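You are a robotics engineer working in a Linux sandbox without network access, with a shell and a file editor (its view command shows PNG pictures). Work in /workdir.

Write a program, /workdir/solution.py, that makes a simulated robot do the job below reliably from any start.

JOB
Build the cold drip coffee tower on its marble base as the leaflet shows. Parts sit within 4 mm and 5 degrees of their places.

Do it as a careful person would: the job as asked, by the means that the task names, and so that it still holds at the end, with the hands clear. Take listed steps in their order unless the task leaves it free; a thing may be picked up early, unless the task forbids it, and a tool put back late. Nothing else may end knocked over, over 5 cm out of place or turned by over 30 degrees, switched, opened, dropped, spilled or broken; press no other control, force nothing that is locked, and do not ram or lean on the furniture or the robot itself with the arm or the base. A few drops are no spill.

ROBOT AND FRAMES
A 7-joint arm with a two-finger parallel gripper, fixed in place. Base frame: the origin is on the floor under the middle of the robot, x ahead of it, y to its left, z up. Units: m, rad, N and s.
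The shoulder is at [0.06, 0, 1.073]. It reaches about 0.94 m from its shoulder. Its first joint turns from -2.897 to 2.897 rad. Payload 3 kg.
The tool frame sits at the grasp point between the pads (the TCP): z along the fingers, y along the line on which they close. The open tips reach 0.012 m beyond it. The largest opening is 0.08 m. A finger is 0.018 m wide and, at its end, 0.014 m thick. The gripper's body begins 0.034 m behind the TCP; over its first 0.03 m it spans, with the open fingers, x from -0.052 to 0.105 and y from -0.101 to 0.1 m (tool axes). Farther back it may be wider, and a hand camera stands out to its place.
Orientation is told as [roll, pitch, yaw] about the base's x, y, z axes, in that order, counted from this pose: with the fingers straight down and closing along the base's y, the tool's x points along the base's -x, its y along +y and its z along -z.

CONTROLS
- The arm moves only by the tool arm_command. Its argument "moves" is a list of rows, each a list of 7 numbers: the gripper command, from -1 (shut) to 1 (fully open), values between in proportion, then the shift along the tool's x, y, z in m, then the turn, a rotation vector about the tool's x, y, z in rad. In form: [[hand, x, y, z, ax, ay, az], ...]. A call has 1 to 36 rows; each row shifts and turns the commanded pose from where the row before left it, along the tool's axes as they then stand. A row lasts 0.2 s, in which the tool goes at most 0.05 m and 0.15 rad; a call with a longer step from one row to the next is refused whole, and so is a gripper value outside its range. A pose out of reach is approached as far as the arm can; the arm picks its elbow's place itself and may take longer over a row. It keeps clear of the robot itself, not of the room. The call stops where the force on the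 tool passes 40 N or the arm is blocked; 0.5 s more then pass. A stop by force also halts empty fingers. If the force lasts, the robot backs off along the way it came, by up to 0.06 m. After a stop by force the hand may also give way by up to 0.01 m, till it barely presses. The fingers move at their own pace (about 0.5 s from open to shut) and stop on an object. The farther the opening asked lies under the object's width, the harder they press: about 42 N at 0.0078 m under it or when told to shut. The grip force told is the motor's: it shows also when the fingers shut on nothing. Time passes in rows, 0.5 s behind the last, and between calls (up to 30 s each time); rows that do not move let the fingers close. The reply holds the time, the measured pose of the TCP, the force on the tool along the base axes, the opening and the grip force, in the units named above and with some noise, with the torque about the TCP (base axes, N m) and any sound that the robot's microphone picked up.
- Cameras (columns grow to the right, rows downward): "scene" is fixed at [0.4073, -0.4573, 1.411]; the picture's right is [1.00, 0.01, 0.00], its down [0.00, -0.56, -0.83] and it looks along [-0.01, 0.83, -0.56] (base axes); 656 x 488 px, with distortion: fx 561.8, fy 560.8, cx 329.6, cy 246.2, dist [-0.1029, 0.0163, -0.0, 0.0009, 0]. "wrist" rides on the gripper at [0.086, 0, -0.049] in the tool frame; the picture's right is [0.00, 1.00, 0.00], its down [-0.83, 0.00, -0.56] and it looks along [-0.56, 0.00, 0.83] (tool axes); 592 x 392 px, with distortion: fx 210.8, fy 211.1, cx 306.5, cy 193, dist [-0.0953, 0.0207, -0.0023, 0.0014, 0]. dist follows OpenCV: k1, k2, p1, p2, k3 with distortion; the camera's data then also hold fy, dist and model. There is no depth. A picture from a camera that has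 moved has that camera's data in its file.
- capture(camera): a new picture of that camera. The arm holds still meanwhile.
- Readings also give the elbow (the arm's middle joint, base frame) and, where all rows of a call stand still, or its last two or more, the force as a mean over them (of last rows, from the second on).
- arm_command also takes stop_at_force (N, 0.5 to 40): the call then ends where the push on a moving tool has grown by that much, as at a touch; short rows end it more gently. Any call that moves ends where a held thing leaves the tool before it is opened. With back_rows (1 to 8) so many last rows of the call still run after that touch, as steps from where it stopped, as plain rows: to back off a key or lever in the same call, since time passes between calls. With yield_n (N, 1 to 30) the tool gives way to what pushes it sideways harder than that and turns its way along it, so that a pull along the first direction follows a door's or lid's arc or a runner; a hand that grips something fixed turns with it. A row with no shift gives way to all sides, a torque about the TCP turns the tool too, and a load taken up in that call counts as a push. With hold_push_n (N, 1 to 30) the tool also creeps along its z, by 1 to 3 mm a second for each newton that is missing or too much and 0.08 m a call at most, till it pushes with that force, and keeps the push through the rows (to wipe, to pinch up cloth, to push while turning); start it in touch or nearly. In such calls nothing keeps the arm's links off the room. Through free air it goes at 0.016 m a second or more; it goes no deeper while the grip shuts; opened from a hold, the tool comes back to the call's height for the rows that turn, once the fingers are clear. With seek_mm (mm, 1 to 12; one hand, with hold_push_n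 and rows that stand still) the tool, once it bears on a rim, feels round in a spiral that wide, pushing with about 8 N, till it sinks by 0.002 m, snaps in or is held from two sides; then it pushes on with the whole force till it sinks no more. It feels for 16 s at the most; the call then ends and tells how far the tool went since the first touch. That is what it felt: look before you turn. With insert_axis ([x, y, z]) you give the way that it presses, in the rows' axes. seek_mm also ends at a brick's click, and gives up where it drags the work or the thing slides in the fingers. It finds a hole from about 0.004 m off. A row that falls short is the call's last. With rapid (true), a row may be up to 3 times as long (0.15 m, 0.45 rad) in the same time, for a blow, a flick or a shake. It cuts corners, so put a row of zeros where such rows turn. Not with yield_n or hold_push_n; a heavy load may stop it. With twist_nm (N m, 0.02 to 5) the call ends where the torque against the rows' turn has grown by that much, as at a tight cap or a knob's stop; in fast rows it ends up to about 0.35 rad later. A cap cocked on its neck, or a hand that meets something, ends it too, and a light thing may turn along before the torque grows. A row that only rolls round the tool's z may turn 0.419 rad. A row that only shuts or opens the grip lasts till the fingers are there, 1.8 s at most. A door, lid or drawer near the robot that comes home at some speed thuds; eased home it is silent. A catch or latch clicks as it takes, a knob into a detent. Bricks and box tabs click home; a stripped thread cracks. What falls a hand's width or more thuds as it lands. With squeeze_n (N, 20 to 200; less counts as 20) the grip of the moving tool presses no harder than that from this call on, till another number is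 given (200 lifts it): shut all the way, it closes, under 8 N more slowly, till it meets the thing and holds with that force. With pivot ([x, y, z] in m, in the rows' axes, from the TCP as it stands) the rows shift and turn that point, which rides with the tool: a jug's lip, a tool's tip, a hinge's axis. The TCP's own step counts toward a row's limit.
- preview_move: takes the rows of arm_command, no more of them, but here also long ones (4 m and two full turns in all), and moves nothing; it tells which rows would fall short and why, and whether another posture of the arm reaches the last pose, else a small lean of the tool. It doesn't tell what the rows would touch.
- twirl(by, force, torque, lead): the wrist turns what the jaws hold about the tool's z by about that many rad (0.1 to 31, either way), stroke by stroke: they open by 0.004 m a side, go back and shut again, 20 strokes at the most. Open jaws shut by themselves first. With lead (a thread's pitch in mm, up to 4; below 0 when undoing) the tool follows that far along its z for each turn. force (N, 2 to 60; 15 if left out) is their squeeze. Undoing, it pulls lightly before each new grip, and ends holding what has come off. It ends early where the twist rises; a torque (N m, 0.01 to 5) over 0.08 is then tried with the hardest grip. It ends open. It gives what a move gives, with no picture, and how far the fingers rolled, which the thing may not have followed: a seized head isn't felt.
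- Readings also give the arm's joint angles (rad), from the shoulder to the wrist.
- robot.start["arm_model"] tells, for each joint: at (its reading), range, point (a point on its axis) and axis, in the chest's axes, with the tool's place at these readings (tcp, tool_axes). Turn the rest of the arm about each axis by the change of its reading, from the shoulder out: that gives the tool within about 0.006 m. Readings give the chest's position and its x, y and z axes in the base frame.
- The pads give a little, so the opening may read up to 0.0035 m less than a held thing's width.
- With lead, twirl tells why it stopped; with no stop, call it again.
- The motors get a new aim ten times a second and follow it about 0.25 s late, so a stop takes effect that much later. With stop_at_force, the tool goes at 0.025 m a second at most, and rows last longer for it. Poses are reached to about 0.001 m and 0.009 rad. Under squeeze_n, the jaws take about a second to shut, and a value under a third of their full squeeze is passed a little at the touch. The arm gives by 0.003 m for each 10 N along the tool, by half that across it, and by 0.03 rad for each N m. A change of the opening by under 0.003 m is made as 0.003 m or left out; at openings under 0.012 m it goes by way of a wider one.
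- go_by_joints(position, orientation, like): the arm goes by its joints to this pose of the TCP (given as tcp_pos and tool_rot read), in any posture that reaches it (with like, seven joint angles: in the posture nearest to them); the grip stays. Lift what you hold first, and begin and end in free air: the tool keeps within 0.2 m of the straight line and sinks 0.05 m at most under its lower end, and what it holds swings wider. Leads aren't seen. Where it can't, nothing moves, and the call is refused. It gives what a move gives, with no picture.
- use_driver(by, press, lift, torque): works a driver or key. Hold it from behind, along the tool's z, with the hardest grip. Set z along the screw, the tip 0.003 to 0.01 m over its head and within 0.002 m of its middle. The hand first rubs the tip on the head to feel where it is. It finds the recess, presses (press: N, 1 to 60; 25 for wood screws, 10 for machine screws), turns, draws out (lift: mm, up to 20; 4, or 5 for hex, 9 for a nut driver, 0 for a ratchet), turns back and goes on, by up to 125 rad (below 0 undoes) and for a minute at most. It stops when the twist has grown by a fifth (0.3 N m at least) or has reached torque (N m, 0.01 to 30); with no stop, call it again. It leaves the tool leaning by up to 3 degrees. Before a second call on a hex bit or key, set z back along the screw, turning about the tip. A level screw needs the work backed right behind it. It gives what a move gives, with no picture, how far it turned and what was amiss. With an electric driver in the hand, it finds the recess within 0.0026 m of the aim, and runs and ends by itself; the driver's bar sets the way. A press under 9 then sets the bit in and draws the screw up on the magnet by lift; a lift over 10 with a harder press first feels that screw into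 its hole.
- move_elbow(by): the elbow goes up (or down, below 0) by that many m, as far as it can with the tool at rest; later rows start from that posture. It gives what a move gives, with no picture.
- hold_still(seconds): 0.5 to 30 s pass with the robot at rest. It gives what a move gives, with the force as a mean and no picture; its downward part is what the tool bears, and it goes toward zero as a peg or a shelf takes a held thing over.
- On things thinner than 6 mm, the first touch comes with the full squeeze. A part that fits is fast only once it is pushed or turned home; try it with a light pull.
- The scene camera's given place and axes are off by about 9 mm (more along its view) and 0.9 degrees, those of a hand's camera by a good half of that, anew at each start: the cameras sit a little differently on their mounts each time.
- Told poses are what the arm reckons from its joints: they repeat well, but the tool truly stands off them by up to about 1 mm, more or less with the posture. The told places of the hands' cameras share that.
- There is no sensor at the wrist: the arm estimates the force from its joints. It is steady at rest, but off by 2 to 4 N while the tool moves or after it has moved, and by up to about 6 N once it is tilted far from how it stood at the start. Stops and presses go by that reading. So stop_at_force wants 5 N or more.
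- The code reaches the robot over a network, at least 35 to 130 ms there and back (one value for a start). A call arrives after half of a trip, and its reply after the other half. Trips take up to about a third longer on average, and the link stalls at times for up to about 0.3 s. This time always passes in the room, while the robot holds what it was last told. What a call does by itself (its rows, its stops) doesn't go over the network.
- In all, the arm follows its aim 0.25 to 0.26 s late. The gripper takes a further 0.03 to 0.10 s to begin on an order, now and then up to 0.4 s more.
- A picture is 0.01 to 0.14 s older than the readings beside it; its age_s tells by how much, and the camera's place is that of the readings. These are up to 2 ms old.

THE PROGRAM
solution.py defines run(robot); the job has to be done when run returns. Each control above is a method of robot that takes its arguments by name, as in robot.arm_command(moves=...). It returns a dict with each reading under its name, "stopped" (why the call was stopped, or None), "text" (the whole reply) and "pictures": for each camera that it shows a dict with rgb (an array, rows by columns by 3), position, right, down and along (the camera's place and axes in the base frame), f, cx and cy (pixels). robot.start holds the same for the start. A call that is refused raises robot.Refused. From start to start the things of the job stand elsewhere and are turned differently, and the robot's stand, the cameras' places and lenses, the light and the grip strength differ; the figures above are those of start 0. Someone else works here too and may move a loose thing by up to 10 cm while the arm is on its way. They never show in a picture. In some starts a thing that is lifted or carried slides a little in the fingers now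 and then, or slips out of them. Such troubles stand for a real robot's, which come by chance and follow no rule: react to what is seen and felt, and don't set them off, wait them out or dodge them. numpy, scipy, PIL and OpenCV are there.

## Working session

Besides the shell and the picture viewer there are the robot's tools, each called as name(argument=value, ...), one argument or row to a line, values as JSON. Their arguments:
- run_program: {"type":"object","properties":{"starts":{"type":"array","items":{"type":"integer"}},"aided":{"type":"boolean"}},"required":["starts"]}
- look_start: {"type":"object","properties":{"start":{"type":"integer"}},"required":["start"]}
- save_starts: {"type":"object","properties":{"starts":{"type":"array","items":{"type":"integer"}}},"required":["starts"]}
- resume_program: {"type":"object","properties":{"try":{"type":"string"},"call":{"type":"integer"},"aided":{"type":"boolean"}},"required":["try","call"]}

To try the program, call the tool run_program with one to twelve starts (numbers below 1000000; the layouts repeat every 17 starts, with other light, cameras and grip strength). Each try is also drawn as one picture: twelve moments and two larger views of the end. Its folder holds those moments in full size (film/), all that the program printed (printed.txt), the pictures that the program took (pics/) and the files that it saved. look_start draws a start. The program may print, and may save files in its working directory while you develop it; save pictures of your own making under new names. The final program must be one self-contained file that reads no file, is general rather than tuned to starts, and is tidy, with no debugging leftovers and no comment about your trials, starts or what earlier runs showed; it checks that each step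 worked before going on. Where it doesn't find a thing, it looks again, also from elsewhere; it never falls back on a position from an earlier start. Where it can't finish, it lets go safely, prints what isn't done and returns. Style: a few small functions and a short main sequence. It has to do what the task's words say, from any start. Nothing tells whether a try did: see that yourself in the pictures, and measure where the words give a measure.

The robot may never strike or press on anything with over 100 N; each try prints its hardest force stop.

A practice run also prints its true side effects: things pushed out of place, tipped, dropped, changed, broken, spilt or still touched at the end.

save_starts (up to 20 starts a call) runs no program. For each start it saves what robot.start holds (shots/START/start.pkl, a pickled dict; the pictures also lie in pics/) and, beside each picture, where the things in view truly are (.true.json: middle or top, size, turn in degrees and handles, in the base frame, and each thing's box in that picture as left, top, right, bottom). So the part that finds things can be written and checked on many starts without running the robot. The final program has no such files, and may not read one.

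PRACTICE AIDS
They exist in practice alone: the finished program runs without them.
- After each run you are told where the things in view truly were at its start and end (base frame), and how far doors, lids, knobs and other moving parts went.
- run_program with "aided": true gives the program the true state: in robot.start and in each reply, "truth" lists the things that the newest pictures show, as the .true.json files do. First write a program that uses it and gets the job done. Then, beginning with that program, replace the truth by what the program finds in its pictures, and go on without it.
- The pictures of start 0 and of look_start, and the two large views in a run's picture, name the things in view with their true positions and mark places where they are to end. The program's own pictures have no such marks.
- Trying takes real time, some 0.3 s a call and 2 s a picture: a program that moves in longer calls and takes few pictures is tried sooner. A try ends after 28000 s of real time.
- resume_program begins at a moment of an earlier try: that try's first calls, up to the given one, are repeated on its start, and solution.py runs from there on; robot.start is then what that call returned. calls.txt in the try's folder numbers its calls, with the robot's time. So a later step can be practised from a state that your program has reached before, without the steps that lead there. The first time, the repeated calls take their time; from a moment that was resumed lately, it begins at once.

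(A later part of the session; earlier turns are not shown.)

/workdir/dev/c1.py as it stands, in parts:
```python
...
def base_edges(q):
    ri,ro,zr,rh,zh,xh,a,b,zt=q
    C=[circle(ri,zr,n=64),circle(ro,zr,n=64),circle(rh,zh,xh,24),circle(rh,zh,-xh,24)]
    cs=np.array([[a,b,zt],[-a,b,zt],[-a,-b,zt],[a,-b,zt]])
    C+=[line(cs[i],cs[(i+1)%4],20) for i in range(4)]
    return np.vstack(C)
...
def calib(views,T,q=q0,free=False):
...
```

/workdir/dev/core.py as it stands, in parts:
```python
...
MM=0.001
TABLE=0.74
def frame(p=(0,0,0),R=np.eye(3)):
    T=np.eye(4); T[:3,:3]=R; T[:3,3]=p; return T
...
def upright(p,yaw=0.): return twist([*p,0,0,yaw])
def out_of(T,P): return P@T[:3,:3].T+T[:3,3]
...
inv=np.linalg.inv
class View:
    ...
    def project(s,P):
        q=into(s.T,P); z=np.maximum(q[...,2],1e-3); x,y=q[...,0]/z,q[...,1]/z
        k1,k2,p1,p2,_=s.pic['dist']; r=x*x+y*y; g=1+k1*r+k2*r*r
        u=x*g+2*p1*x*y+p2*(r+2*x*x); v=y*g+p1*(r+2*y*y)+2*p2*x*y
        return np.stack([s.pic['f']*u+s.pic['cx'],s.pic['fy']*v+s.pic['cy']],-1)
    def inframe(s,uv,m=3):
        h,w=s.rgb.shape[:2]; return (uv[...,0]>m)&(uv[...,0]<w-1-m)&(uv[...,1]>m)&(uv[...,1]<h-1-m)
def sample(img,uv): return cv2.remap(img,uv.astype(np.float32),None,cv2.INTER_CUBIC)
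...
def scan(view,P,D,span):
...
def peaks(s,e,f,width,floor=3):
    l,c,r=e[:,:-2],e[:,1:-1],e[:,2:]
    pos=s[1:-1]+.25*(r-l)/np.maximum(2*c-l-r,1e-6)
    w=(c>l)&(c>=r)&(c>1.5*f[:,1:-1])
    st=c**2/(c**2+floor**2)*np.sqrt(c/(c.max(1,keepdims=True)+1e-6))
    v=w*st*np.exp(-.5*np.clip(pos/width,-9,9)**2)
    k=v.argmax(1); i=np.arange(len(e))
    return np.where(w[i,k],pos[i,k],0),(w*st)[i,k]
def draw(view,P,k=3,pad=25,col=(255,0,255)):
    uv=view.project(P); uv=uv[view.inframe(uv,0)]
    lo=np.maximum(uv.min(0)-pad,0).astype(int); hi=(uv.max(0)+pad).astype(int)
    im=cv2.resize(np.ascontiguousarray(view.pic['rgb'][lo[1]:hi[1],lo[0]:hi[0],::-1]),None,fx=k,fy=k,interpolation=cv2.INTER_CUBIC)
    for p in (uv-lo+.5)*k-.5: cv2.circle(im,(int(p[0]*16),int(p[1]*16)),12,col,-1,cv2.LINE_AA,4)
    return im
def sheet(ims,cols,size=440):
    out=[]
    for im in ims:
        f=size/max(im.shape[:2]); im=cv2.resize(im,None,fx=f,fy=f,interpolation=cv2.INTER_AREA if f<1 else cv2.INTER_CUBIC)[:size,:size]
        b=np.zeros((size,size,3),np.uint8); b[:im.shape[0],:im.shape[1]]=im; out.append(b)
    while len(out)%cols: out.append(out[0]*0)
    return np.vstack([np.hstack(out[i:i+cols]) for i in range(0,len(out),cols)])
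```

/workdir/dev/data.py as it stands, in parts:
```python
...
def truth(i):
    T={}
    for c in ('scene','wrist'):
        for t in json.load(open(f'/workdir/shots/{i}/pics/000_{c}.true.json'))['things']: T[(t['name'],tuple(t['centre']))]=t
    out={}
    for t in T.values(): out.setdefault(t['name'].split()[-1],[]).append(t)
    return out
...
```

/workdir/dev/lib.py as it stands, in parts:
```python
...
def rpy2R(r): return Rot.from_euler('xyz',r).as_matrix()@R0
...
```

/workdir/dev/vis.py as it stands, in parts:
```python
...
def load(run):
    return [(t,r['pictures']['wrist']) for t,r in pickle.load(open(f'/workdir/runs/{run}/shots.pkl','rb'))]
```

run_program(
  starts=[17,21,22,25],
  aided=true,
)

```text
start 17: the program ran to its end; ended at 77 s after 78 calls; force stops 0; side effects: none; picture: runs/012_start17/film.png
truly, at the start (base frame, m): marble tower base middle [0.429, 0.436, 0.758], turned 84.0 degrees; walnut post middle [0.692, 0.449, 0.81], turned -44.0 degrees; walnut post middle [0.728, 0.414, 0.81], turned -44.0 degrees; walnut post middle [0.764, 0.38, 0.81], turned -44.0 degrees; walnut post middle [0.8, 0.345, 0.81], turned -44.0 degrees; walnut ring shelf middle [0.711, 0.231, 0.746], turned -44.0 degrees; brass finial middle [0.497, 0.609, 0.766], turned -15.0 degrees; walnut ring shelf middle [0.583, 0.196, 0.746], turned -44.0 degrees; brass finial middle [0.583, 0.343, 0.766], turned 32.0 degrees; small glass carafe middle [0.329, 0.614, 0.781], turned 41.0 degrees; glass grounds cup middle [0.582, 0.562, 0.776], turned -130.0 degrees; steel filter disc middle [0.126, 0.609, 0.768], turned 71.0 degrees; white drip dish middle [0.22, 0.523, 0.749], turned 168.0 degrees; glass water bowl middle [0.423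, 0.693, 0.782], turned -37.0 degrees; red valve needle middle [0.745, 0.324, 0.775], turned -44.0 degrees; walnut tower lid middle [0.224, 0.674, 0.756], turned -40.0 degrees
truly, at the end (base frame, m): marble tower base middle [0.429, 0.436, 0.758], turned 84.0 degrees; walnut post middle [0.692, 0.449, 0.81], turned -44.0 degrees; walnut post middle [0.728, 0.414, 0.81], turned -44.0 degrees; walnut post middle [0.764, 0.38, 0.81], turned -44.0 degrees; walnut post middle [0.8, 0.345, 0.81], turned -44.0 degrees; walnut ring shelf middle [0.711, 0.231, 0.746], turned -44.0 degrees; brass finial middle [0.497, 0.609, 0.766], turned -15.0 degrees; walnut ring shelf middle [0.583, 0.196, 0.746], turned -44.0 degrees; brass finial middle [0.583, 0.343, 0.766], turned 32.0 degrees; small glass carafe middle [0.329, 0.614, 0.781], turned 41.0 degrees; glass grounds cup middle [0.582, 0.562, 0.776], turned -130.0 degrees; steel filter disc middle [0.126, 0.609, 0.768], turned 71.0 degrees; white drip dish middle [0.22, 0.523, 0.749], turned 168.0 degrees; glass water bowl middle [0.423, 0.693, 0.782], turned -37.0 degrees; red valve needle middle [0.745, 0.324, 0.775], turned -44.0 degrees; walnut tower lid middle [0.224, 0.674, 0.756], turned -40.0 degrees
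clock: 70.3
tcp_pos: [0.4294, 0.4338, 0.7821]
tool_rot: [-0.002, 0.0, -0.11]
contact_force: [-0.1, 0.0, 3.5]
ft_torque: [0.17, 0.03, 0.22]
gripper_width: 0.0
grip_force: 19.7
joint angles: [1.218, 0.595, -0.326, 2.108, 0.387, 0.496, 0.71]
elbow: [0.1679, 0.2178, 1.2909]
joints allow a turn about the tool's z of: [1.745, -5.236]
chest position: [0.0001, 0.0, 1.0731]
chest axes: [[1.0, 0.0, 0.0], [0.0, 1.0, 0.0], [0.0, 0.0, 1.0]] go [0.429 0.436 0.78 ] err [ 0.4 -2.2  2.1] [0.002  0.     0.0053] t 70.3 F [-0.1, 0.0, 3.5] []
clock: 72.0
tcp_pos: [0.4294, 0.434, 0.7821]
tool_rot: [0.0, 0.0, -0.112]
contact_force: [-2.4, -6.6, 12.3]
ft_torque: [0.17, -0.05, 0.21]
gripper_width: 0.0
grip_force: 19.9
joint angles: [1.216, 0.597, -0.326, 2.107, 0.387, 0.496, 0.71]
elbow: [0.169, 0.218, 1.29]
joints allow a turn about the tool's z of: [1.745, -5.236]
chest position: [-0.0001, -0.0003, 1.0731]
chest axes: [[1.0, 0.0, 0.0002], [0.0, 1.0, 0.0003], [-0.0002, -0.0003, 1.0]] go [0.429 0.436 0.779] err [ 0.4 -2.   3.1] [-0.002  0.     0.002] t 72.0 F [-2.4, -6.6, 12.3] []
clock: 73.6
tcp_pos: [0.4296, 0.435, 0.782]
tool_rot: [0.0, 0.0, -0.112]
contact_force: [-4.0, -11.1, 21.3]
ft_torque: [0.24, 0.18, 0.21]
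gripper_width: 0.0
grip_force: 19.8
joint angles: [1.218, 0.599, -0.326, 2.103, 0.386, 0.497, 0.714]
elbow: [0.1691, 0.2189, 1.2901]
joints allow a turn about the tool's z of: [1.745, -5.236]
chest position: [-0.0004, -0.0006, 1.0731]
chest axes: [[1.0, 0.0, 0.0004], [0.0, 1.0, 0.0006], [-0.0004, -0.0006, 1.0]] go [0.429 0.436 0.778] err [ 0.6 -1.   4. ] [0. 0. 0.] t 73.6 F [-4.0, -11.1, 21.3] []
[(0.784, 0.7853, 1.9), (0.783, 0.7842, 1.3), (0.782, 0.7832, 1.4), (0.781, 0.7823, 1.7), (0.78, 0.7821, 3.9), (0.779, 0.7821, 11.9), (0.778, 0.7822, 21.9)]
clock: 76.9
tcp_pos: [0.4274, 0.4385, 0.9419]
tool_rot: [-0.002, 0.0, -0.11]
contact_force: [0.5, 1.8, -0.7]
ft_torque: [-0.13, -0.13, -0.06]
gripper_width: 0.0
grip_force: 19.8
joint angles: [1.314, 0.26, -0.452, 2.115, 0.155, 0.798, 0.876]
elbow: [0.1339, 0.1389, 1.359]
joints allow a turn about the tool's z of: [1.745, -4.712]
chest position: [0.0001, 0.0, 1.0731]
chest axes: [[1.0, 0.0, 0.0], [0.0, 1.0, 0.0], [0.0, 0.0, 1.0]] go [0.429 0.436 0.95 ] err [-1.6  2.5 -8.1] [ 0.002 -0.    -0.002] t 76.9 F [0.5, 1.8, -0.7] []

start 21: the program ran to its end; ended at 78 s after 76 calls; force stops 0; side effects: none; picture: runs/012_start21/film.png
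truly, at the start (base frame, m): marble tower base middle [0.441, 0.116, 0.758], turned 72.0 degrees; walnut post middle [0.666, -0.118, 0.81], turned -92.0 degrees; walnut post middle [0.664, -0.168, 0.81], turned -92.0 degrees; walnut post middle [0.662, -0.218, 0.81], turned -92.0 degrees; walnut post middle [0.66, -0.268, 0.81], turned -92.0 degrees; walnut ring shelf middle [0.513, -0.244, 0.746], turned -85.0 degrees; brass finial middle [0.639, 0.108, 0.766], turned -173.0 degrees; walnut ring shelf middle [0.397, -0.137, 0.746], turned -91.0 degrees; brass finial middle [0.699, 0.101, 0.766], turned -49.0 degrees; small glass carafe middle [0.616, 0.286, 0.781], turned -111.0 degrees; glass grounds cup middle [0.609, 0.004, 0.776], turned -26.0 degrees; steel filter disc middle [0.603, 0.179, 0.768], turned -148.0 degrees; white drip dish middle [0.449, 0.366, 0.749], turned -109.0 degrees; glass water bowl middle [0.598, 0.404, 0.782], turned -85.0 degrees; red valve needle middle [0.607, -0.241, 0.775], turned -92.0 degrees; walnut tower lid middle [0.461, 0.491, 0.756], turned -66.0 degrees
truly, at the end (base frame, m): marble tower base middle [0.441, 0.116, 0.758], turned 72.0 degrees; walnut post middle [0.666, -0.118, 0.81], turned -92.0 degrees; walnut post middle [0.664, -0.168, 0.81], turned -92.0 degrees; walnut post middle [0.662, -0.218, 0.81], turned -92.0 degrees; walnut post middle [0.66, -0.268, 0.81], turned -92.0 degrees; walnut ring shelf middle [0.513, -0.244, 0.746], turned -85.0 degrees; brass finial middle [0.639, 0.108, 0.766], turned -173.0 degrees; walnut ring shelf middle [0.397, -0.137, 0.746], turned -91.0 degrees; brass finial middle [0.699, 0.101, 0.766], turned -49.0 degrees; small glass carafe middle [0.616, 0.286, 0.781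], turned -111.0 degrees; glass grounds cup middle [0.609, 0.004, 0.776], turned -26.0 degrees; steel filter disc middle [0.603, 0.179, 0.768], turned -148.0 degrees; white drip dish middle [0.449, 0.366, 0.749], turned -109.0 degrees; glass water bowl middle [0.598, 0.404, 0.782], turned -85.0 degrees; red valve needle middle [0.607, -0.241, 0.775], turned -92.0 degrees; walnut tower lid middle [0.461, 0.491, 0.756], turned -66.0 degrees
clock: 73.8
tcp_pos: [0.4421, 0.1153, 0.7822]
tool_rot: [0.0, -0.002, -0.311]
contact_force: [-1.4, -0.2, 12.7]
ft_torque: [-0.09, 0.19, -0.03]
gripper_width: 0.0
grip_force: 29.6
joint angles: [0.81, 0.316, -0.389, 2.667, 0.583, 0.215, 0.176]
elbow: [0.201, 0.1019, 1.3498]
joints allow a turn about the tool's z of: [2.269, -5.061]
chest position: [-0.0002, -0.0001, 1.0731]
chest axes: [[1.0, 0.0, 0.0002], [0.0, 1.0, 0.0], [-0.0002, 0.0, 1.0]] go [0.441 0.116 0.779] err [ 1.1 -0.7  3.2] [-0.     -0.002  -0.0032] t 73.8 F [-1.4, -0.2, 12.7] []
[(0.785, 0.7852, 1.7), (0.784, 0.7841, 1.8), (0.783, 0.7832, 2.4), (0.782, 0.7822, 3.2), (0.781, 0.7822, 5.4), (0.78, 0.7822, 8.8), (0.779, 0.7822, 12.0)]
clock: 77.9
tcp_pos: [0.4414, 0.1164, 0.9466]
tool_rot: [0.0, -0.002, -0.311]
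contact_force: [-1.0, 1.7, 0.8]
ft_torque: [-0.32, -0.08, -0.07]
gripper_width: 0.0
grip_force: 29.7
joint angles: [0.969, -0.311, -0.707, 2.693, -0.311, 0.71, 0.836]
elbow: [0.083, -0.0608, 1.393]
joints allow a turn about the tool's z of: [1.396, -5.061]
chest position: [0.0, -0.0001, 1.0731]
chest axes: [[1.0, 0.0, 0.0], [0.0, 1.0, -0.0001], [0.0, 0.0001, 1.0]] go [0.441 0.116 0.95 ] err [ 0.4  0.4 -3.4] [0. 0. 0.] t 77.9 F [-1.0, 1.7, 0.8] []

start 22: the program ran to its end; ended at 80 s after 78 calls; force stops 0; side effects: none; picture: runs/012_start22/film.png
truly, at the start (base frame, m): marble tower base middle [0.608, 0.167, 0.758], turned -93.0 degrees; walnut post middle [0.707, -0.005, 0.81], turned -90.0 degrees; walnut post middle [0.707, -0.055, 0.81], turned -90.0 degrees; walnut post middle [0.707, -0.105, 0.81], turned -90.0 degrees; walnut post middle [0.707, -0.155, 0.81], turned -90.0 degrees; walnut ring shelf middle [0.56, -0.12, 0.746], turned -87.0 degrees; brass finial middle [0.452, 0.111, 0.766], turned -63.0 degrees; walnut ring shelf middle [0.443, -0.046, 0.746], turned -90.0 degrees; brass finial middle [0.779, 0.195, 0.766], turned -32.0 degrees; small glass carafe middle [0.587, 0.344, 0.781], turned -97.0 degrees; glass grounds cup middle [0.451, 0.387, 0.776], turned 18.0 degrees; steel filter disc middle [0.466, 0.178, 0.768], turned -169.0 degrees; white drip dish middle [0.472, 0.264, 0.749], turned 133.0 degrees; glass water bowl middle [0.598, 0.538, 0.782], turned -86.0 degrees; red valve needle middle [0.653, -0.13, 0.775], turned -90.0 degrees; walnut tower lid middle [0.45, 0.541, 0.756], turned -86.0 degrees
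truly, at the end (base frame, m): marble tower base middle [0.608, 0.167, 0.758], turned -93.0 degrees; walnut post middle [0.707, -0.005, 0.81], turned -90.0 degrees; walnut post middle [0.707, -0.055, 0.81], turned -90.0 degrees; walnut post middle [0.707, -0.105, 0.81], turned -90.0 degrees; walnut post middle [0.707, -0.155, 0.81], turned -90.0 degrees; walnut ring shelf middle [0.56, -0.12, 0.746], turned -87.0 degrees; brass finial middle [0.452, 0.111, 0.766], turned -63.0 degrees; walnut ring shelf middle [0.443, -0.046, 0.746], turned -90.0 degrees; brass finial middle [0.779, 0.195, 0.766], turned -32.0 degrees; small glass carafe middle [0.587, 0.344, 0.781], turned -97.0 degrees; glass grounds cup middle [0.451, 0.387, 0.776], turned 18.0 degrees; steel filter disc middle [0.466, 0.178, 0.768], turned -169.0 degrees; white drip dish middle [0.472, 0.264, 0.749], turned 133.0 degrees; glass water bowl middle [0.598, 0.538, 0.782], turned -86.0 degrees; red valve needle middle [0.653, -0.13, 0.775], turned -90.0 degrees; walnut tower lid middle [0.45, 0.541, 0.756], turned -86.0 degrees
clock: 74.9
tcp_pos: [0.608, 0.1659, 0.7822]
tool_rot: [0.0, 0.0, -0.054]
contact_force: [-3.4, -0.6, 6.9]
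ft_torque: [0.23, -0.08, -0.08]
gripper_width: 0.0
grip_force: 31.5
joint angles: [0.62, 0.595, -0.302, 2.1, 0.36, 0.496, 0.101]
elbow: [0.272, 0.1211, 1.29]
joints allow a turn about the tool's z of: [2.443, -4.712]
chest position: [-0.0001, 0.0001, 1.0731]
chest axes: [[1.0, 0.0, 0.0002], [0.0, 1.0, 0.0], [-0.0002, 0.0, 1.0]] go [0.608 0.167 0.779] err [ 0.  -1.1  3.2] [0.     0.     0.0016] t 74.9 F [-3.4, -0.6, 6.9] []
clock: 76.7
tcp_pos: [0.608, 0.166, 0.7822]
tool_rot: [0.0, 0.0, -0.054]
contact_force: [-6.4, -3.7, 16.1]
ft_torque: [0.31, 0.01, -0.01]
gripper_width: 0.0
grip_force: 31.5
joint angles: [0.62, 0.597, -0.302, 2.098, 0.36, 0.496, 0.103]
elbow: [0.272, 0.1211, 1.29]
joints allow a turn about the tool's z of: [2.443, -4.712]
chest position: [-0.0003, -0.0001, 1.0731]
chest axes: [[1.0, 0.0, 0.0004], [0.0, 1.0, 0.0002], [-0.0004, -0.0002, 1.0]] go [0.608 0.167 0.778] err [ 0.  -1.   4.2] [0. 0. 0.] t 76.7 F [-6.4, -3.7, 16.1] []
[(0.784, 0.7842, 0.5), (0.783, 0.7834, 0.7), (0.782, 0.7822, -0.3), (0.781, 0.7822, 2.3), (0.78, 0.7822, 4.8), (0.779, 0.7822, 6.8), (0.778, 0.7822, 15.5)]
clock: 80.2
tcp_pos: [0.6068, 0.1672, 0.9425]
tool_rot: [-0.002, 0.0, -0.054]
contact_force: [-1.8, -0.3, -0.5]
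ft_torque: [0.1, -0.23, -0.04]
gripper_width: 0.0
grip_force: 31.7
joint angles: [0.712, 0.255, -0.426, 2.117, 0.145, 0.796, 0.251]
elbow: [0.1979, 0.074, 1.3599]
joints allow a turn about the tool's z of: [2.269, -4.014]
chest position: [0.0001, 0.0001, 1.0731]
chest axes: [[1.0, 0.0, 0.0], [0.0, 1.0, 0.0], [0.0, 0.0, 1.0]] go [0.608 0.167 0.95 ] err [-1.2  0.2 -7.5] [ 0.002  0.    -0.   ] t 80.2 F [-1.8, -0.3, -0.5] []

start 25: the program ran to its end; ended at 86 s after 78 calls; force stops 0; side effects: none; picture: runs/012_start25/film.png
truly, at the start (base frame, m): marble tower base middle [0.369, 0.577, 0.758], turned 45.0 degrees; walnut post middle [0.61, 0.461, 0.81], turned -45.0 degrees; walnut post middle [0.645, 0.426, 0.81], turned -45.0 degrees; walnut post middle [0.68, 0.39, 0.81], turned -45.0 degrees; walnut post middle [0.716, 0.355, 0.81], turned -45.0 degrees; walnut ring shelf middle [0.603, 0.19, 0.746], turned 156.0 degrees; brass finial middle [0.494, 0.456, 0.766], turned -57.0 degrees; walnut ring shelf middle [0.411, 0.337, 0.746], turned 105.0 degrees; brass finial middle [0.789, 0.284, 0.766], turned 151.0 degrees; small glass carafe middle [0.316, 0.708, 0.781], turned -44.0 degrees; glass grounds cup middle [0.227, 0.642, 0.776], turned -43.0 degrees; steel filter disc middle [0.245, 0.447, 0.768], turned 103.0 degrees; white drip dish middle [0.142, 0.566, 0.749], turned 137.0 degrees; glass water bowl middle [0.14, 0.725, 0.782], turned -49.0 degrees; red valve needle middle [0.66, 0.334, 0.775], turned -45.0 degrees; walnut tower lid middle [0.069, 0.635, 0.756], turned -47.0 degrees
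truly, at the end (base frame, m): marble tower base middle [0.369, 0.577, 0.758], turned 45.0 degrees; walnut post middle [0.61, 0.461, 0.81], turned -45.0 degrees; walnut post middle [0.645, 0.426, 0.81], turned -45.0 degrees; walnut post middle [0.68, 0.39, 0.81], turned -45.0 degrees; walnut post middle [0.716, 0.355, 0.81], turned -45.0 degrees; walnut ring shelf middle [0.603, 0.19, 0.746], turned 156.0 degrees; walnut ring shelf middle [0.411, 0.337, 0.746], turned 105.0 degrees; brass finial middle [0.789, 0.284, 0.766], turned 151.0 degrees; small glass carafe middle [0.316, 0.708, 0.781], turned -44.0 degrees; glass grounds cup middle [0.227, 0.642, 0.776], turned -43.0 degrees; steel filter disc middle [0.245, 0.447, 0.768], turned 103.0 degrees; white drip dish middle [0.142, 0.566, 0.749], turned 137.0 degrees; glass water bowl middle [0.14, 0.725, 0.782], turned -49.0 degrees; red valve needle middle [0.66, 0.334, 0.775], turned -45.0 degrees; walnut tower lid middle [0.069, 0.635, 0.756], turned -47.0 degrees; coffee tower leaflet middle [0.371, 0.894, 0.873], turned -45.0 degrees
clock: 80.5
tcp_pos: [0.3694, 0.5763, 0.7822]
tool_rot: [0.0, 0.002, 2.356]
contact_force: [-1.5, -2.6, 6.3]
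ft_torque: [-0.01, 0.06, 0.08]
gripper_width: 0.0
grip_force: 20.6
joint angles: [1.037, 0.74, 0.044, 1.773, -0.052, 0.63, -1.244]
elbow: [0.1961, 0.2381, 1.2511]
joints allow a turn about the tool's z of: [3.84, -2.793]
chest position: [-0.0001, -0.0, 1.073]
chest axes: [[1.0, 0.0, 0.0001], [0.0, 1.0, 0.0002], [-0.0001, -0.0002, 1.0]] go [0.369 0.577 0.779] err [ 0.4 -0.7  3.2] [-0.      0.002   0.0002] t 80.5 F [-1.5, -2.6, 6.3] []
clock: 82.4
tcp_pos: [0.3696, 0.5765, 0.7822]
tool_rot: [-0.002, 0.0, 2.356]
contact_force: [-2.9, -5.1, 15.2]
ft_torque: [-0.35, 0.13, 0.08]
gripper_width: 0.0
grip_force: 21.1
joint angles: [1.035, 0.74, 0.045, 1.772, -0.052, 0.63, -1.244]
elbow: [0.1969, 0.2382, 1.2511]
joints allow a turn about the tool's z of: [3.84, -2.793]
chest position: [-0.0002, -0.0003, 1.073]
chest axes: [[1.0, 0.0, 0.0002], [0.0, 1.0, 0.0004], [-0.0002, -0.0004, 1.0]] go [0.369 0.577 0.778] err [ 0.6 -0.5  4.2] [ 0.002 -0.002  0.   ] t 82.4 F [-2.9, -5.1, 15.2] []
[(0.784, 0.7842, 0.3), (0.783, 0.7832, 1.0), (0.782, 0.7822, 0.4), (0.781, 0.7822, 2.9), (0.78, 0.7822, 4.5), (0.779, 0.7822, 7.1), (0.778, 0.7822, 14.4)]
clock: 86.0
tcp_pos: [0.369, 0.5777, 0.9422]
tool_rot: [0.0, 0.004, 2.356]
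contact_force: [0.5, 0.2, 0.3]
ft_torque: [-0.08, 0.07, -0.06]
gripper_width: 0.0
grip_force: 20.9
joint angles: [1.031, 0.457, 0.056, 1.777, -0.035, 0.909, -1.253]
elbow: [0.166, 0.1851, 1.3198]
joints allow a turn about the tool's z of: [3.84, -2.793]
chest position: [0.0001, 0.0002, 1.073]
chest axes: [[1.0, 0.0, -0.0001], [0.0, 1.0, -0.0001], [0.0001, 0.0001, 1.0]] go [0.369 0.577 0.95 ] err [ 0.   0.7 -7.8] [-0.002  0.004 -0.   ] t 86.0 F [0.5, 0.2, 0.3] []
```

```bash
cd /workdir/dev && cat > c4.py <<'EOF'
from c1 import *
from lib import rpy2R
q1=np.array([40.5,45,36,6.05,30,85,110,60,30])*MM
ims=[]
for i in (17,21,22,25):
    A=pickle.load(open(f'../runs/012_start{i}/shots.pkl','rb'))
    S=[r for t,r in A if t=='cal']; b=truth(i%17)['base'][0]
    views=[View(r['pictures']['wrist']) for r in S]
    T0=upright([*b['centre'][:2],TABLE],np.radians(b['yaw']))
    T,q,r=calib(views,T0,q1); M=View.mount
    print(i,(T[:3,3]-T0[:3,3]).round(4)*1e3,(M[:3,3]*1e3).round(1),(Rotation.from_matrix(M[:3,:3]).as_rotvec()*1e3).round(1),round(r,2))
    for r,v in zip(S,views):
        tool=frame(r['state']['tcp_pos'],rpy2R(r['state']['tool_rot'])); N=inv(tool)@v.told; print('    ',N[:3,3]*1e3,r['state']['gripper_width'])
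    for k in (1,2,3):
        r=S[k]; v=views[k]; tool=frame(r['state']['tcp_pos'],rpy2R(r['state']['tool_rot']))
        w=r['state']['gripper_width']/2
        y,z=np.meshgrid(np.arange(-20,25,.1)*MM+w,np.arange(20,-25,-.1)*MM)
        im=sample(v.pic['rgb'],v.project(out_of(tool,np.stack([y*0+.009,y,z],-1))))[...,::-1].copy()
        im=(255*(im/255.)**.6).astype(np.uint8)
        im[::50,::5]=(0,0,255); im[::5,::50]=(0,0,255); im[200,:]=(0,255,0); im[:,200]=(0,255,0)
        ims.append(im)
    v=View(A[-1][1]['pictures']['wrist']); E=base_edges(q1); ims.append(draw(v,out_of(T,E[:,:3]),k=2))
cv2.imwrite('../tmp/a.png',sheet(ims[:12],4,450))
EOF
python c4.py
```

```text
17 [ 0.5 -0.5 -2.4] [ 1.6 -0.5  9.8] [-4.   0.9 -3.4] 0.17
     [ 85.9583   0.039  -47.2008] 0.0799
     [ 85.6116  -0.0615 -47.5003] 0.0799
     [ 85.9658  -0.2804 -47.2277] 0.0
     [ 85.1285  -0.4786 -47.44  ] 0.04
     [ 85.873    0.3259 -47.3023] 0.0
     [ 85.8569  -0.2315 -47.4148] 0.0799
21 [ 0.3 -0.1 -2.2] [ 6.  -2.7 -6.2] [ -1.9  -6.4 -13. ] 0.16
     [ 85.5823   0.1664 -47.3143] 0.08
     [ 85.9275   0.063  -47.0141] 0.08
     [ 86.1392  -0.2323 -47.1287] 0.0
     [ 85.2339   0.3334 -47.5205] 0.04
     [ 86.1117   0.3067 -47.2578] 0.0
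     [ 86.0337  -0.0099 -47.1717] 0.08
22 [-0.6  0.2 -2.2] [ 1.5 -0.7 -8.3] [0.5 6.6 8. ] 0.2
     [ 86.0797   0.2187 -47.3   ] 0.08
     [ 85.9175   0.1506 -47.7   ] 0.08
     [ 85.8128   0.0215 -47.9286] 0.0
     [ 85.496    0.1694 -47.9164] 0.0399
     [ 86.1375   0.3271 -47.6994] 0.0
     [ 86.5242   0.3781 -47.7941] 0.0798
25 [ 0.5  0.7 -2.5] [ 1.4 -1.7  2.9] [-6.  -4.3 -8.1] 0.29
     [ 86.4893   0.0265 -47.2001] 0.0798
     [ 86.2658   0.0331 -47.3002] 0.0798
     [ 85.9979   0.1387 -47.4004] 0.0
     [ 85.5484  -0.3124 -47.4352] 0.0399
     [ 85.7916  -0.5664 -47.3285] 0.0
     [ 86.8609  -0.1452 -47.6674] 0.0798
```

View /workdir/tmp/a.png

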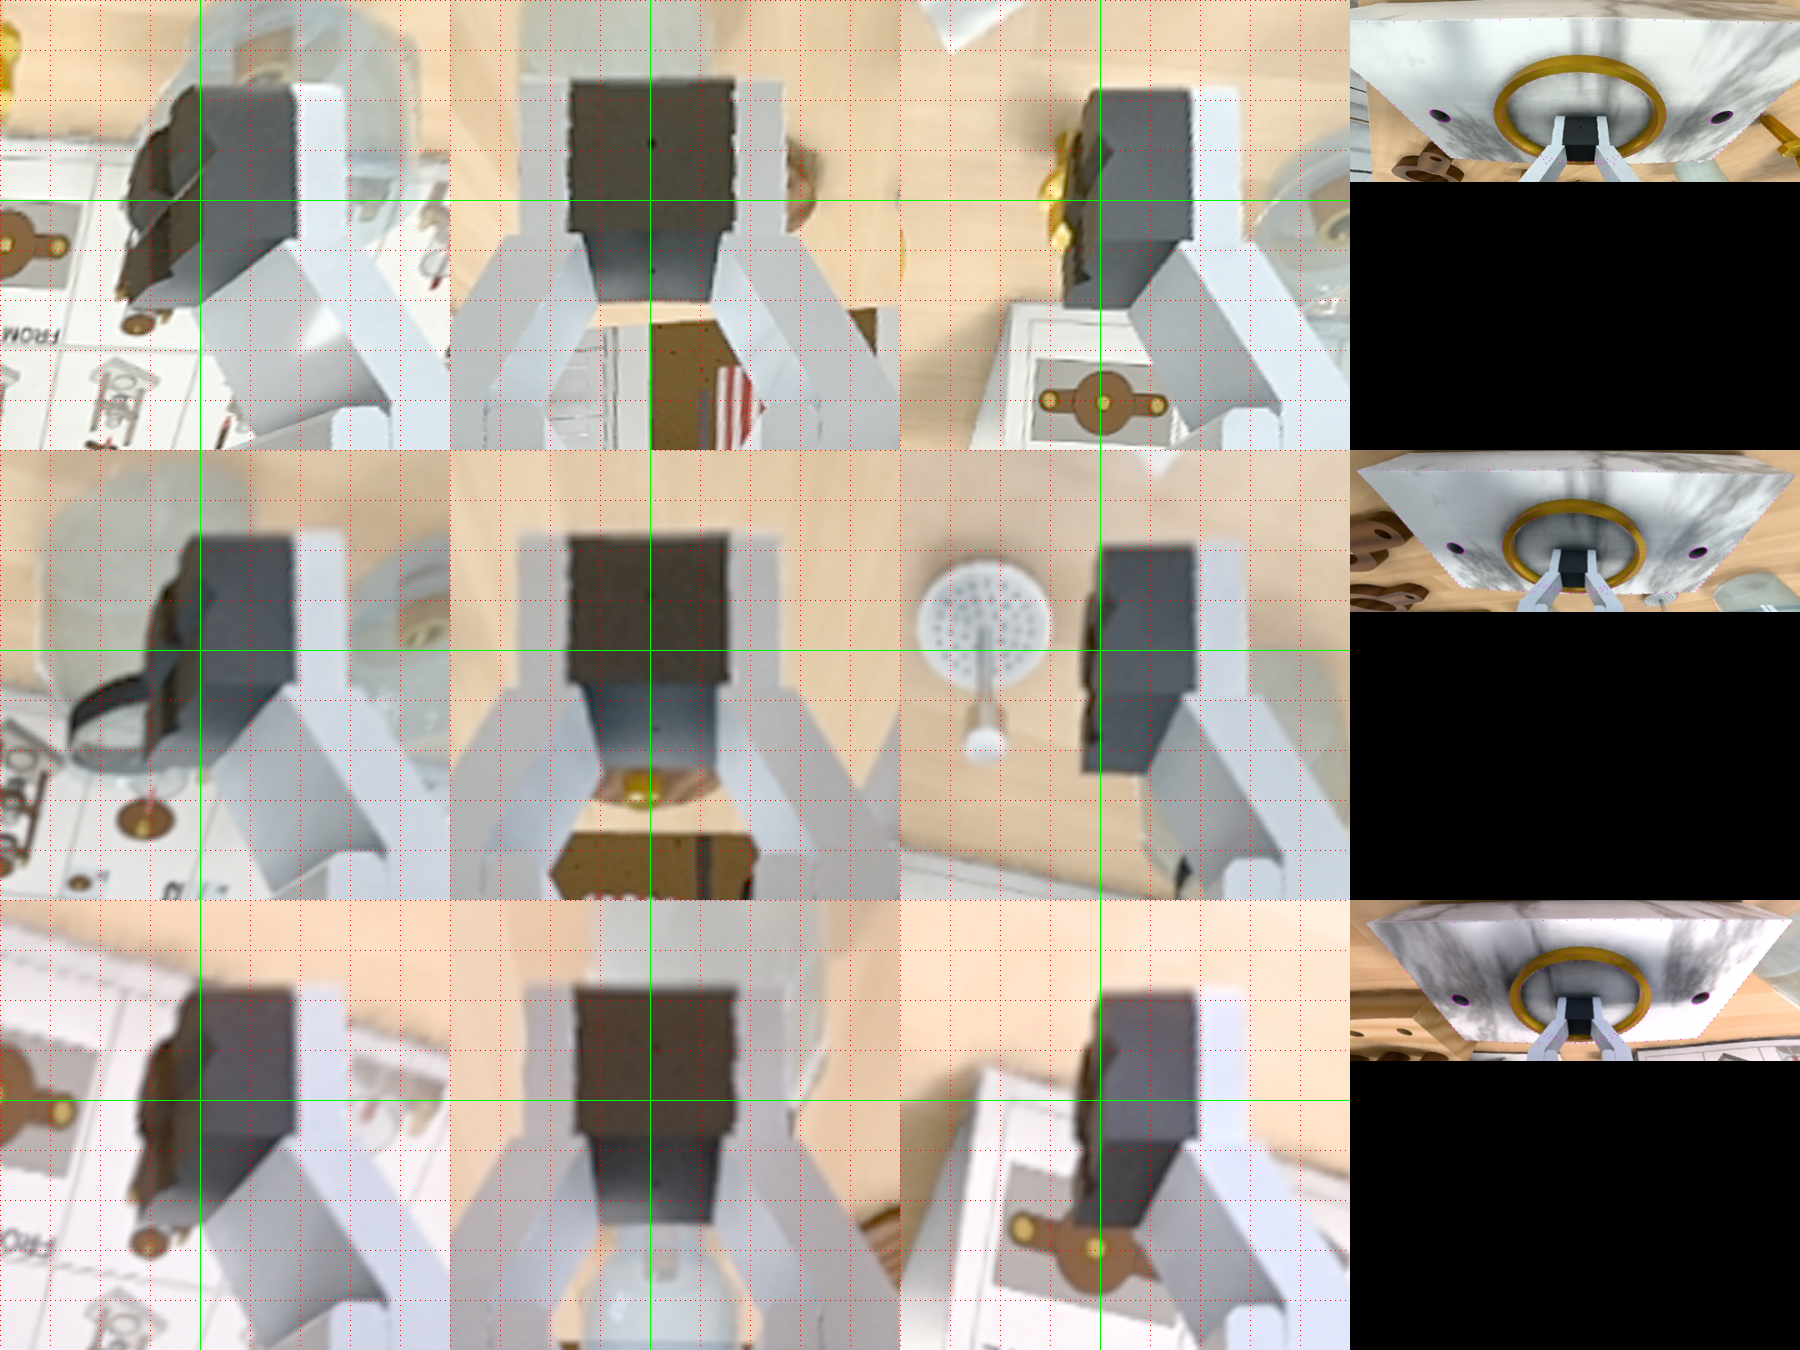

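```bash
cd /workdir/dev && cat > c5.py <<'EOF'
from c1 import *
from lib import rpy2R
q1=np.array([40.5,45,36,6.05,30,85,110,60,30])*MM
def shift(v,T):
    for width in (2,1,.7,.7):
        E=base_edges(q1); P=out_of(T,E[:,:3]); D=E[:,3:]@T[:3,:3].T
        s,e,f,g,uv,n=scan(v,P,D,2*width+1); y,W=peaks(s,e,f,width); W=W*v.inframe(uv)*(uv[:,1]<255)
        A=g; d=np.zeros(3)
        for it in range(5):
            w=W/(1+((y-A@d)/(.5*width))**2); d=np.linalg.solve(A.T@(A*w[:,None])+np.eye(3)*1e3,A.T@(w*y))
        T=frame(d)@T
    return T[:3,3]
for i in (17,21,22,25):
  for mode in (0,1):
    A=pickle.load(open(f'../runs/012_start{i}/shots.pkl','rb'))
    S=[r for t,r in A if t=='cal']; b=truth(i%17)['base'][0]
    views=[View(r['pictures']['wrist']) for r in S]
    if mode:
        for r,v in zip(S,views): v.told[:3,3]=r['state']['tcp_pos']+rpy2R(r['state']['tool_rot'])@[.086,0,-.049]
    T0=upright([*b['centre'][:2],TABLE],np.radians(b['yaw']))
    T,q,r=calib(views,T0,q1); M=View.mount
    print(i,mode,(T[:3,3]-T0[:3,3]).round(4)*1e3,(M[:3,3]*1e3).round(1),(Rotation.from_matrix(M[:3,:3]).as_rotvec()*1e3).round(1),round(r,2))
    print('     ',*[((shift(v,T)-T[:3,3])*1e3).round(1) for v in views])
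  for t,r in A:
    v=View(r['pictures']['wrist']); print(((v.told[:3,3]-r['state']['tcp_pos']-rpy2R(r['state']['tool_rot'])@[.086,0,-.049])*1e3).round(1),end=' ')
  print()
EOF
python c5.py
```

```text
17 0 [ 0.5 -0.5 -2.4] [ 1.6 -0.5  9.8] [-4.   0.9 -3.4] 0.17
      [-0.1  0.  -0.2] [-0.1  0.2  0.1] [ 0.1 -0.1 -0.2] [0.  0.1 0.2] [-0.  -0.1 -0. ] [-0.  -0.1  0.3]
17 1 [ 0.3 -0.7 -1. ] [ 2.5 -0.  10.1] [-1.6 -6.1  9.3] 0.16
      [ 0.   0.1 -0.1] [-0.1  0.1 -0.1] [ 0.1 -0.  -0.1] [-0.1  0.   0.3] [ 0.  -0.1  0. ] [-0.1 -0.1  0.1]
[ 0.3 -0.  -1.5] [ 0.5  0.1 -1.8] [ 0.4  0.  -1.9] [ 0.3  0.1 -1.5] [ 0.4  0.1 -1.8] [ 0.3 -0.  -1.9] [ 0.2  0.1 -1.9] [ 0.2 -0.  -1.8] [ 0.2 -0.1 -1.9] [ 0.   0.1 -1.8] [ 0.3  0.3 -1.5] [ 0.2  0.2 -1.8] [ 0.6 -0.1 -1.8] [ 0.3  0.2 -1.7] [ 0.5  0.2 -1.5] [ 0.4  0.4 -1.7] 
21 0 [ 0.3 -0.1 -2.2] [ 6.  -2.7 -6.2] [ -1.9  -6.4 -13. ] 0.16
      [-0.1  0.1  0.2] [-0.   0.1 -0.1] [ 0.1 -0.1  0.1] [-0.  0.  0.] [-0.1 -0.1  0.1] [-0.  0. -0.]
21 1 [-0.  -0.1 -0.7] [ 5.1 -3.5 -6.1] [ -4.1  -1.  -19.4] 0.18
      [-0.1  0.   0.1] [0.1 0.1 0. ] [ 0.2 -0.1  0.2] [-0.1 -0.1 -0.1] [ 0.  -0.2  0. ] [-0.2  0.1 -0.1]
[ 0.2  0.3 -1.6] [ 0.3  0.2 -1.8] [ 0.4 -0.2 -2. ] [ 0.4  0.3 -1.8] [ 0.2  0.2 -1.6] [ 0.3 -0.1 -1.8] [ 0.3 -0.  -1.4] [ 0.2 -0.1 -1.8] [ 0.3  0.3 -1.8] [ 0.3  0.3 -1.7] [ 0.   0.1 -2. ] [ 0.2 -0.1 -1.9] [ 0.1  0.4 -1.7] [ 0.2  0.3 -1.7] [ 0.4  0.1 -1.8] [ 0.3  0.2 -1.3] 
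22 0 [-0.6  0.2 -2.2] [ 1.5 -0.7 -8.3] [0.5 6.6 8. ] 0.2
      [-0.3  0.1  0.5] [ 0.2 -0.1 -0.3] [ 0.   0.  -0.1] [-0.1  0.   0.4] [-0.   0.   0.3] [ 0.1 -0.  -0.2]
22 1 [-0.6 -0.  -0.4] [ 1.9 -0.2 -8.7] [ 1.4  4.6 10.2] 0.21
      [-0.2  0.2  1. ] [ 0.1  0.  -0.3] [-0.   0.  -0.3] [0.  0.1 0.4] [-0.1  0.1  0.3] [ 0.3 -0.1 -0.2]
[-0.   0.2 -1.4] [-0.4  0.3 -1.7] [-0.1  0.5 -1.3] [-0.3  0.5 -1.5] [ 0.   0.1 -1.3] [-0.3  0.1 -1.6] [-0.3  0.1 -1.4] [-0.3  0.3 -1.5] [-0.2  0.3 -1.5] [-0.1  0.2 -1.7] [ 0.   0.2 -1.3] [-0.   0.2 -1.1] [ 0.1  0.2 -1.2] [ 0.2  0.3 -1.3] [-0.3  0.3 -1.3] [-0.2  0.4 -1.4] 
25 0 [ 0.5  0.7 -2.5] [ 1.4 -1.7  2.9] [-6.  -4.3 -8.1] 0.29
      [-0.2  0.   0.4] [-0.   0.   0.1] [ 0.1  0.1 -0.2] [-0.  -0.  -0.2] [ 0.1 -0.1  0. ] [-0.  0. -0.]
25 1 [ 0.7  1.1 -0.2] [ 2.2 -0.8  2.4] [-4.3 -9.6 -1.3] 0.29
      [-0.   0.   0.6] [ 0.1 -0.   0.2] [-0.  -0.  -0.1] [-0.   0.  -0.2] [-0.1  0.   0.1] [ 0.   0.1 -0.1]
[-0.1 -0.1 -1.7] [ 0.1 -0.7 -1.3] [-0.  -0.2 -2. ] [-0.1 -0.2 -1.8] [ 0.1 -0.2 -1.6] [ 0.2 -0.4 -1.5] [-0.  -0.4 -1.4] [-0.2 -0.1 -1.6] [ 0.1 -0.3 -1.7] [-0.3 -0.4 -1.8] [-0.2 -0.2 -1.7] [-0.1 -0.1 -1.6] [ 0.2 -0.2 -1.6] [ 0.1 -0.6 -1.7] [-0.1 -0.5 -1.5] [-0.3 -0.3 -1.7] 
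```

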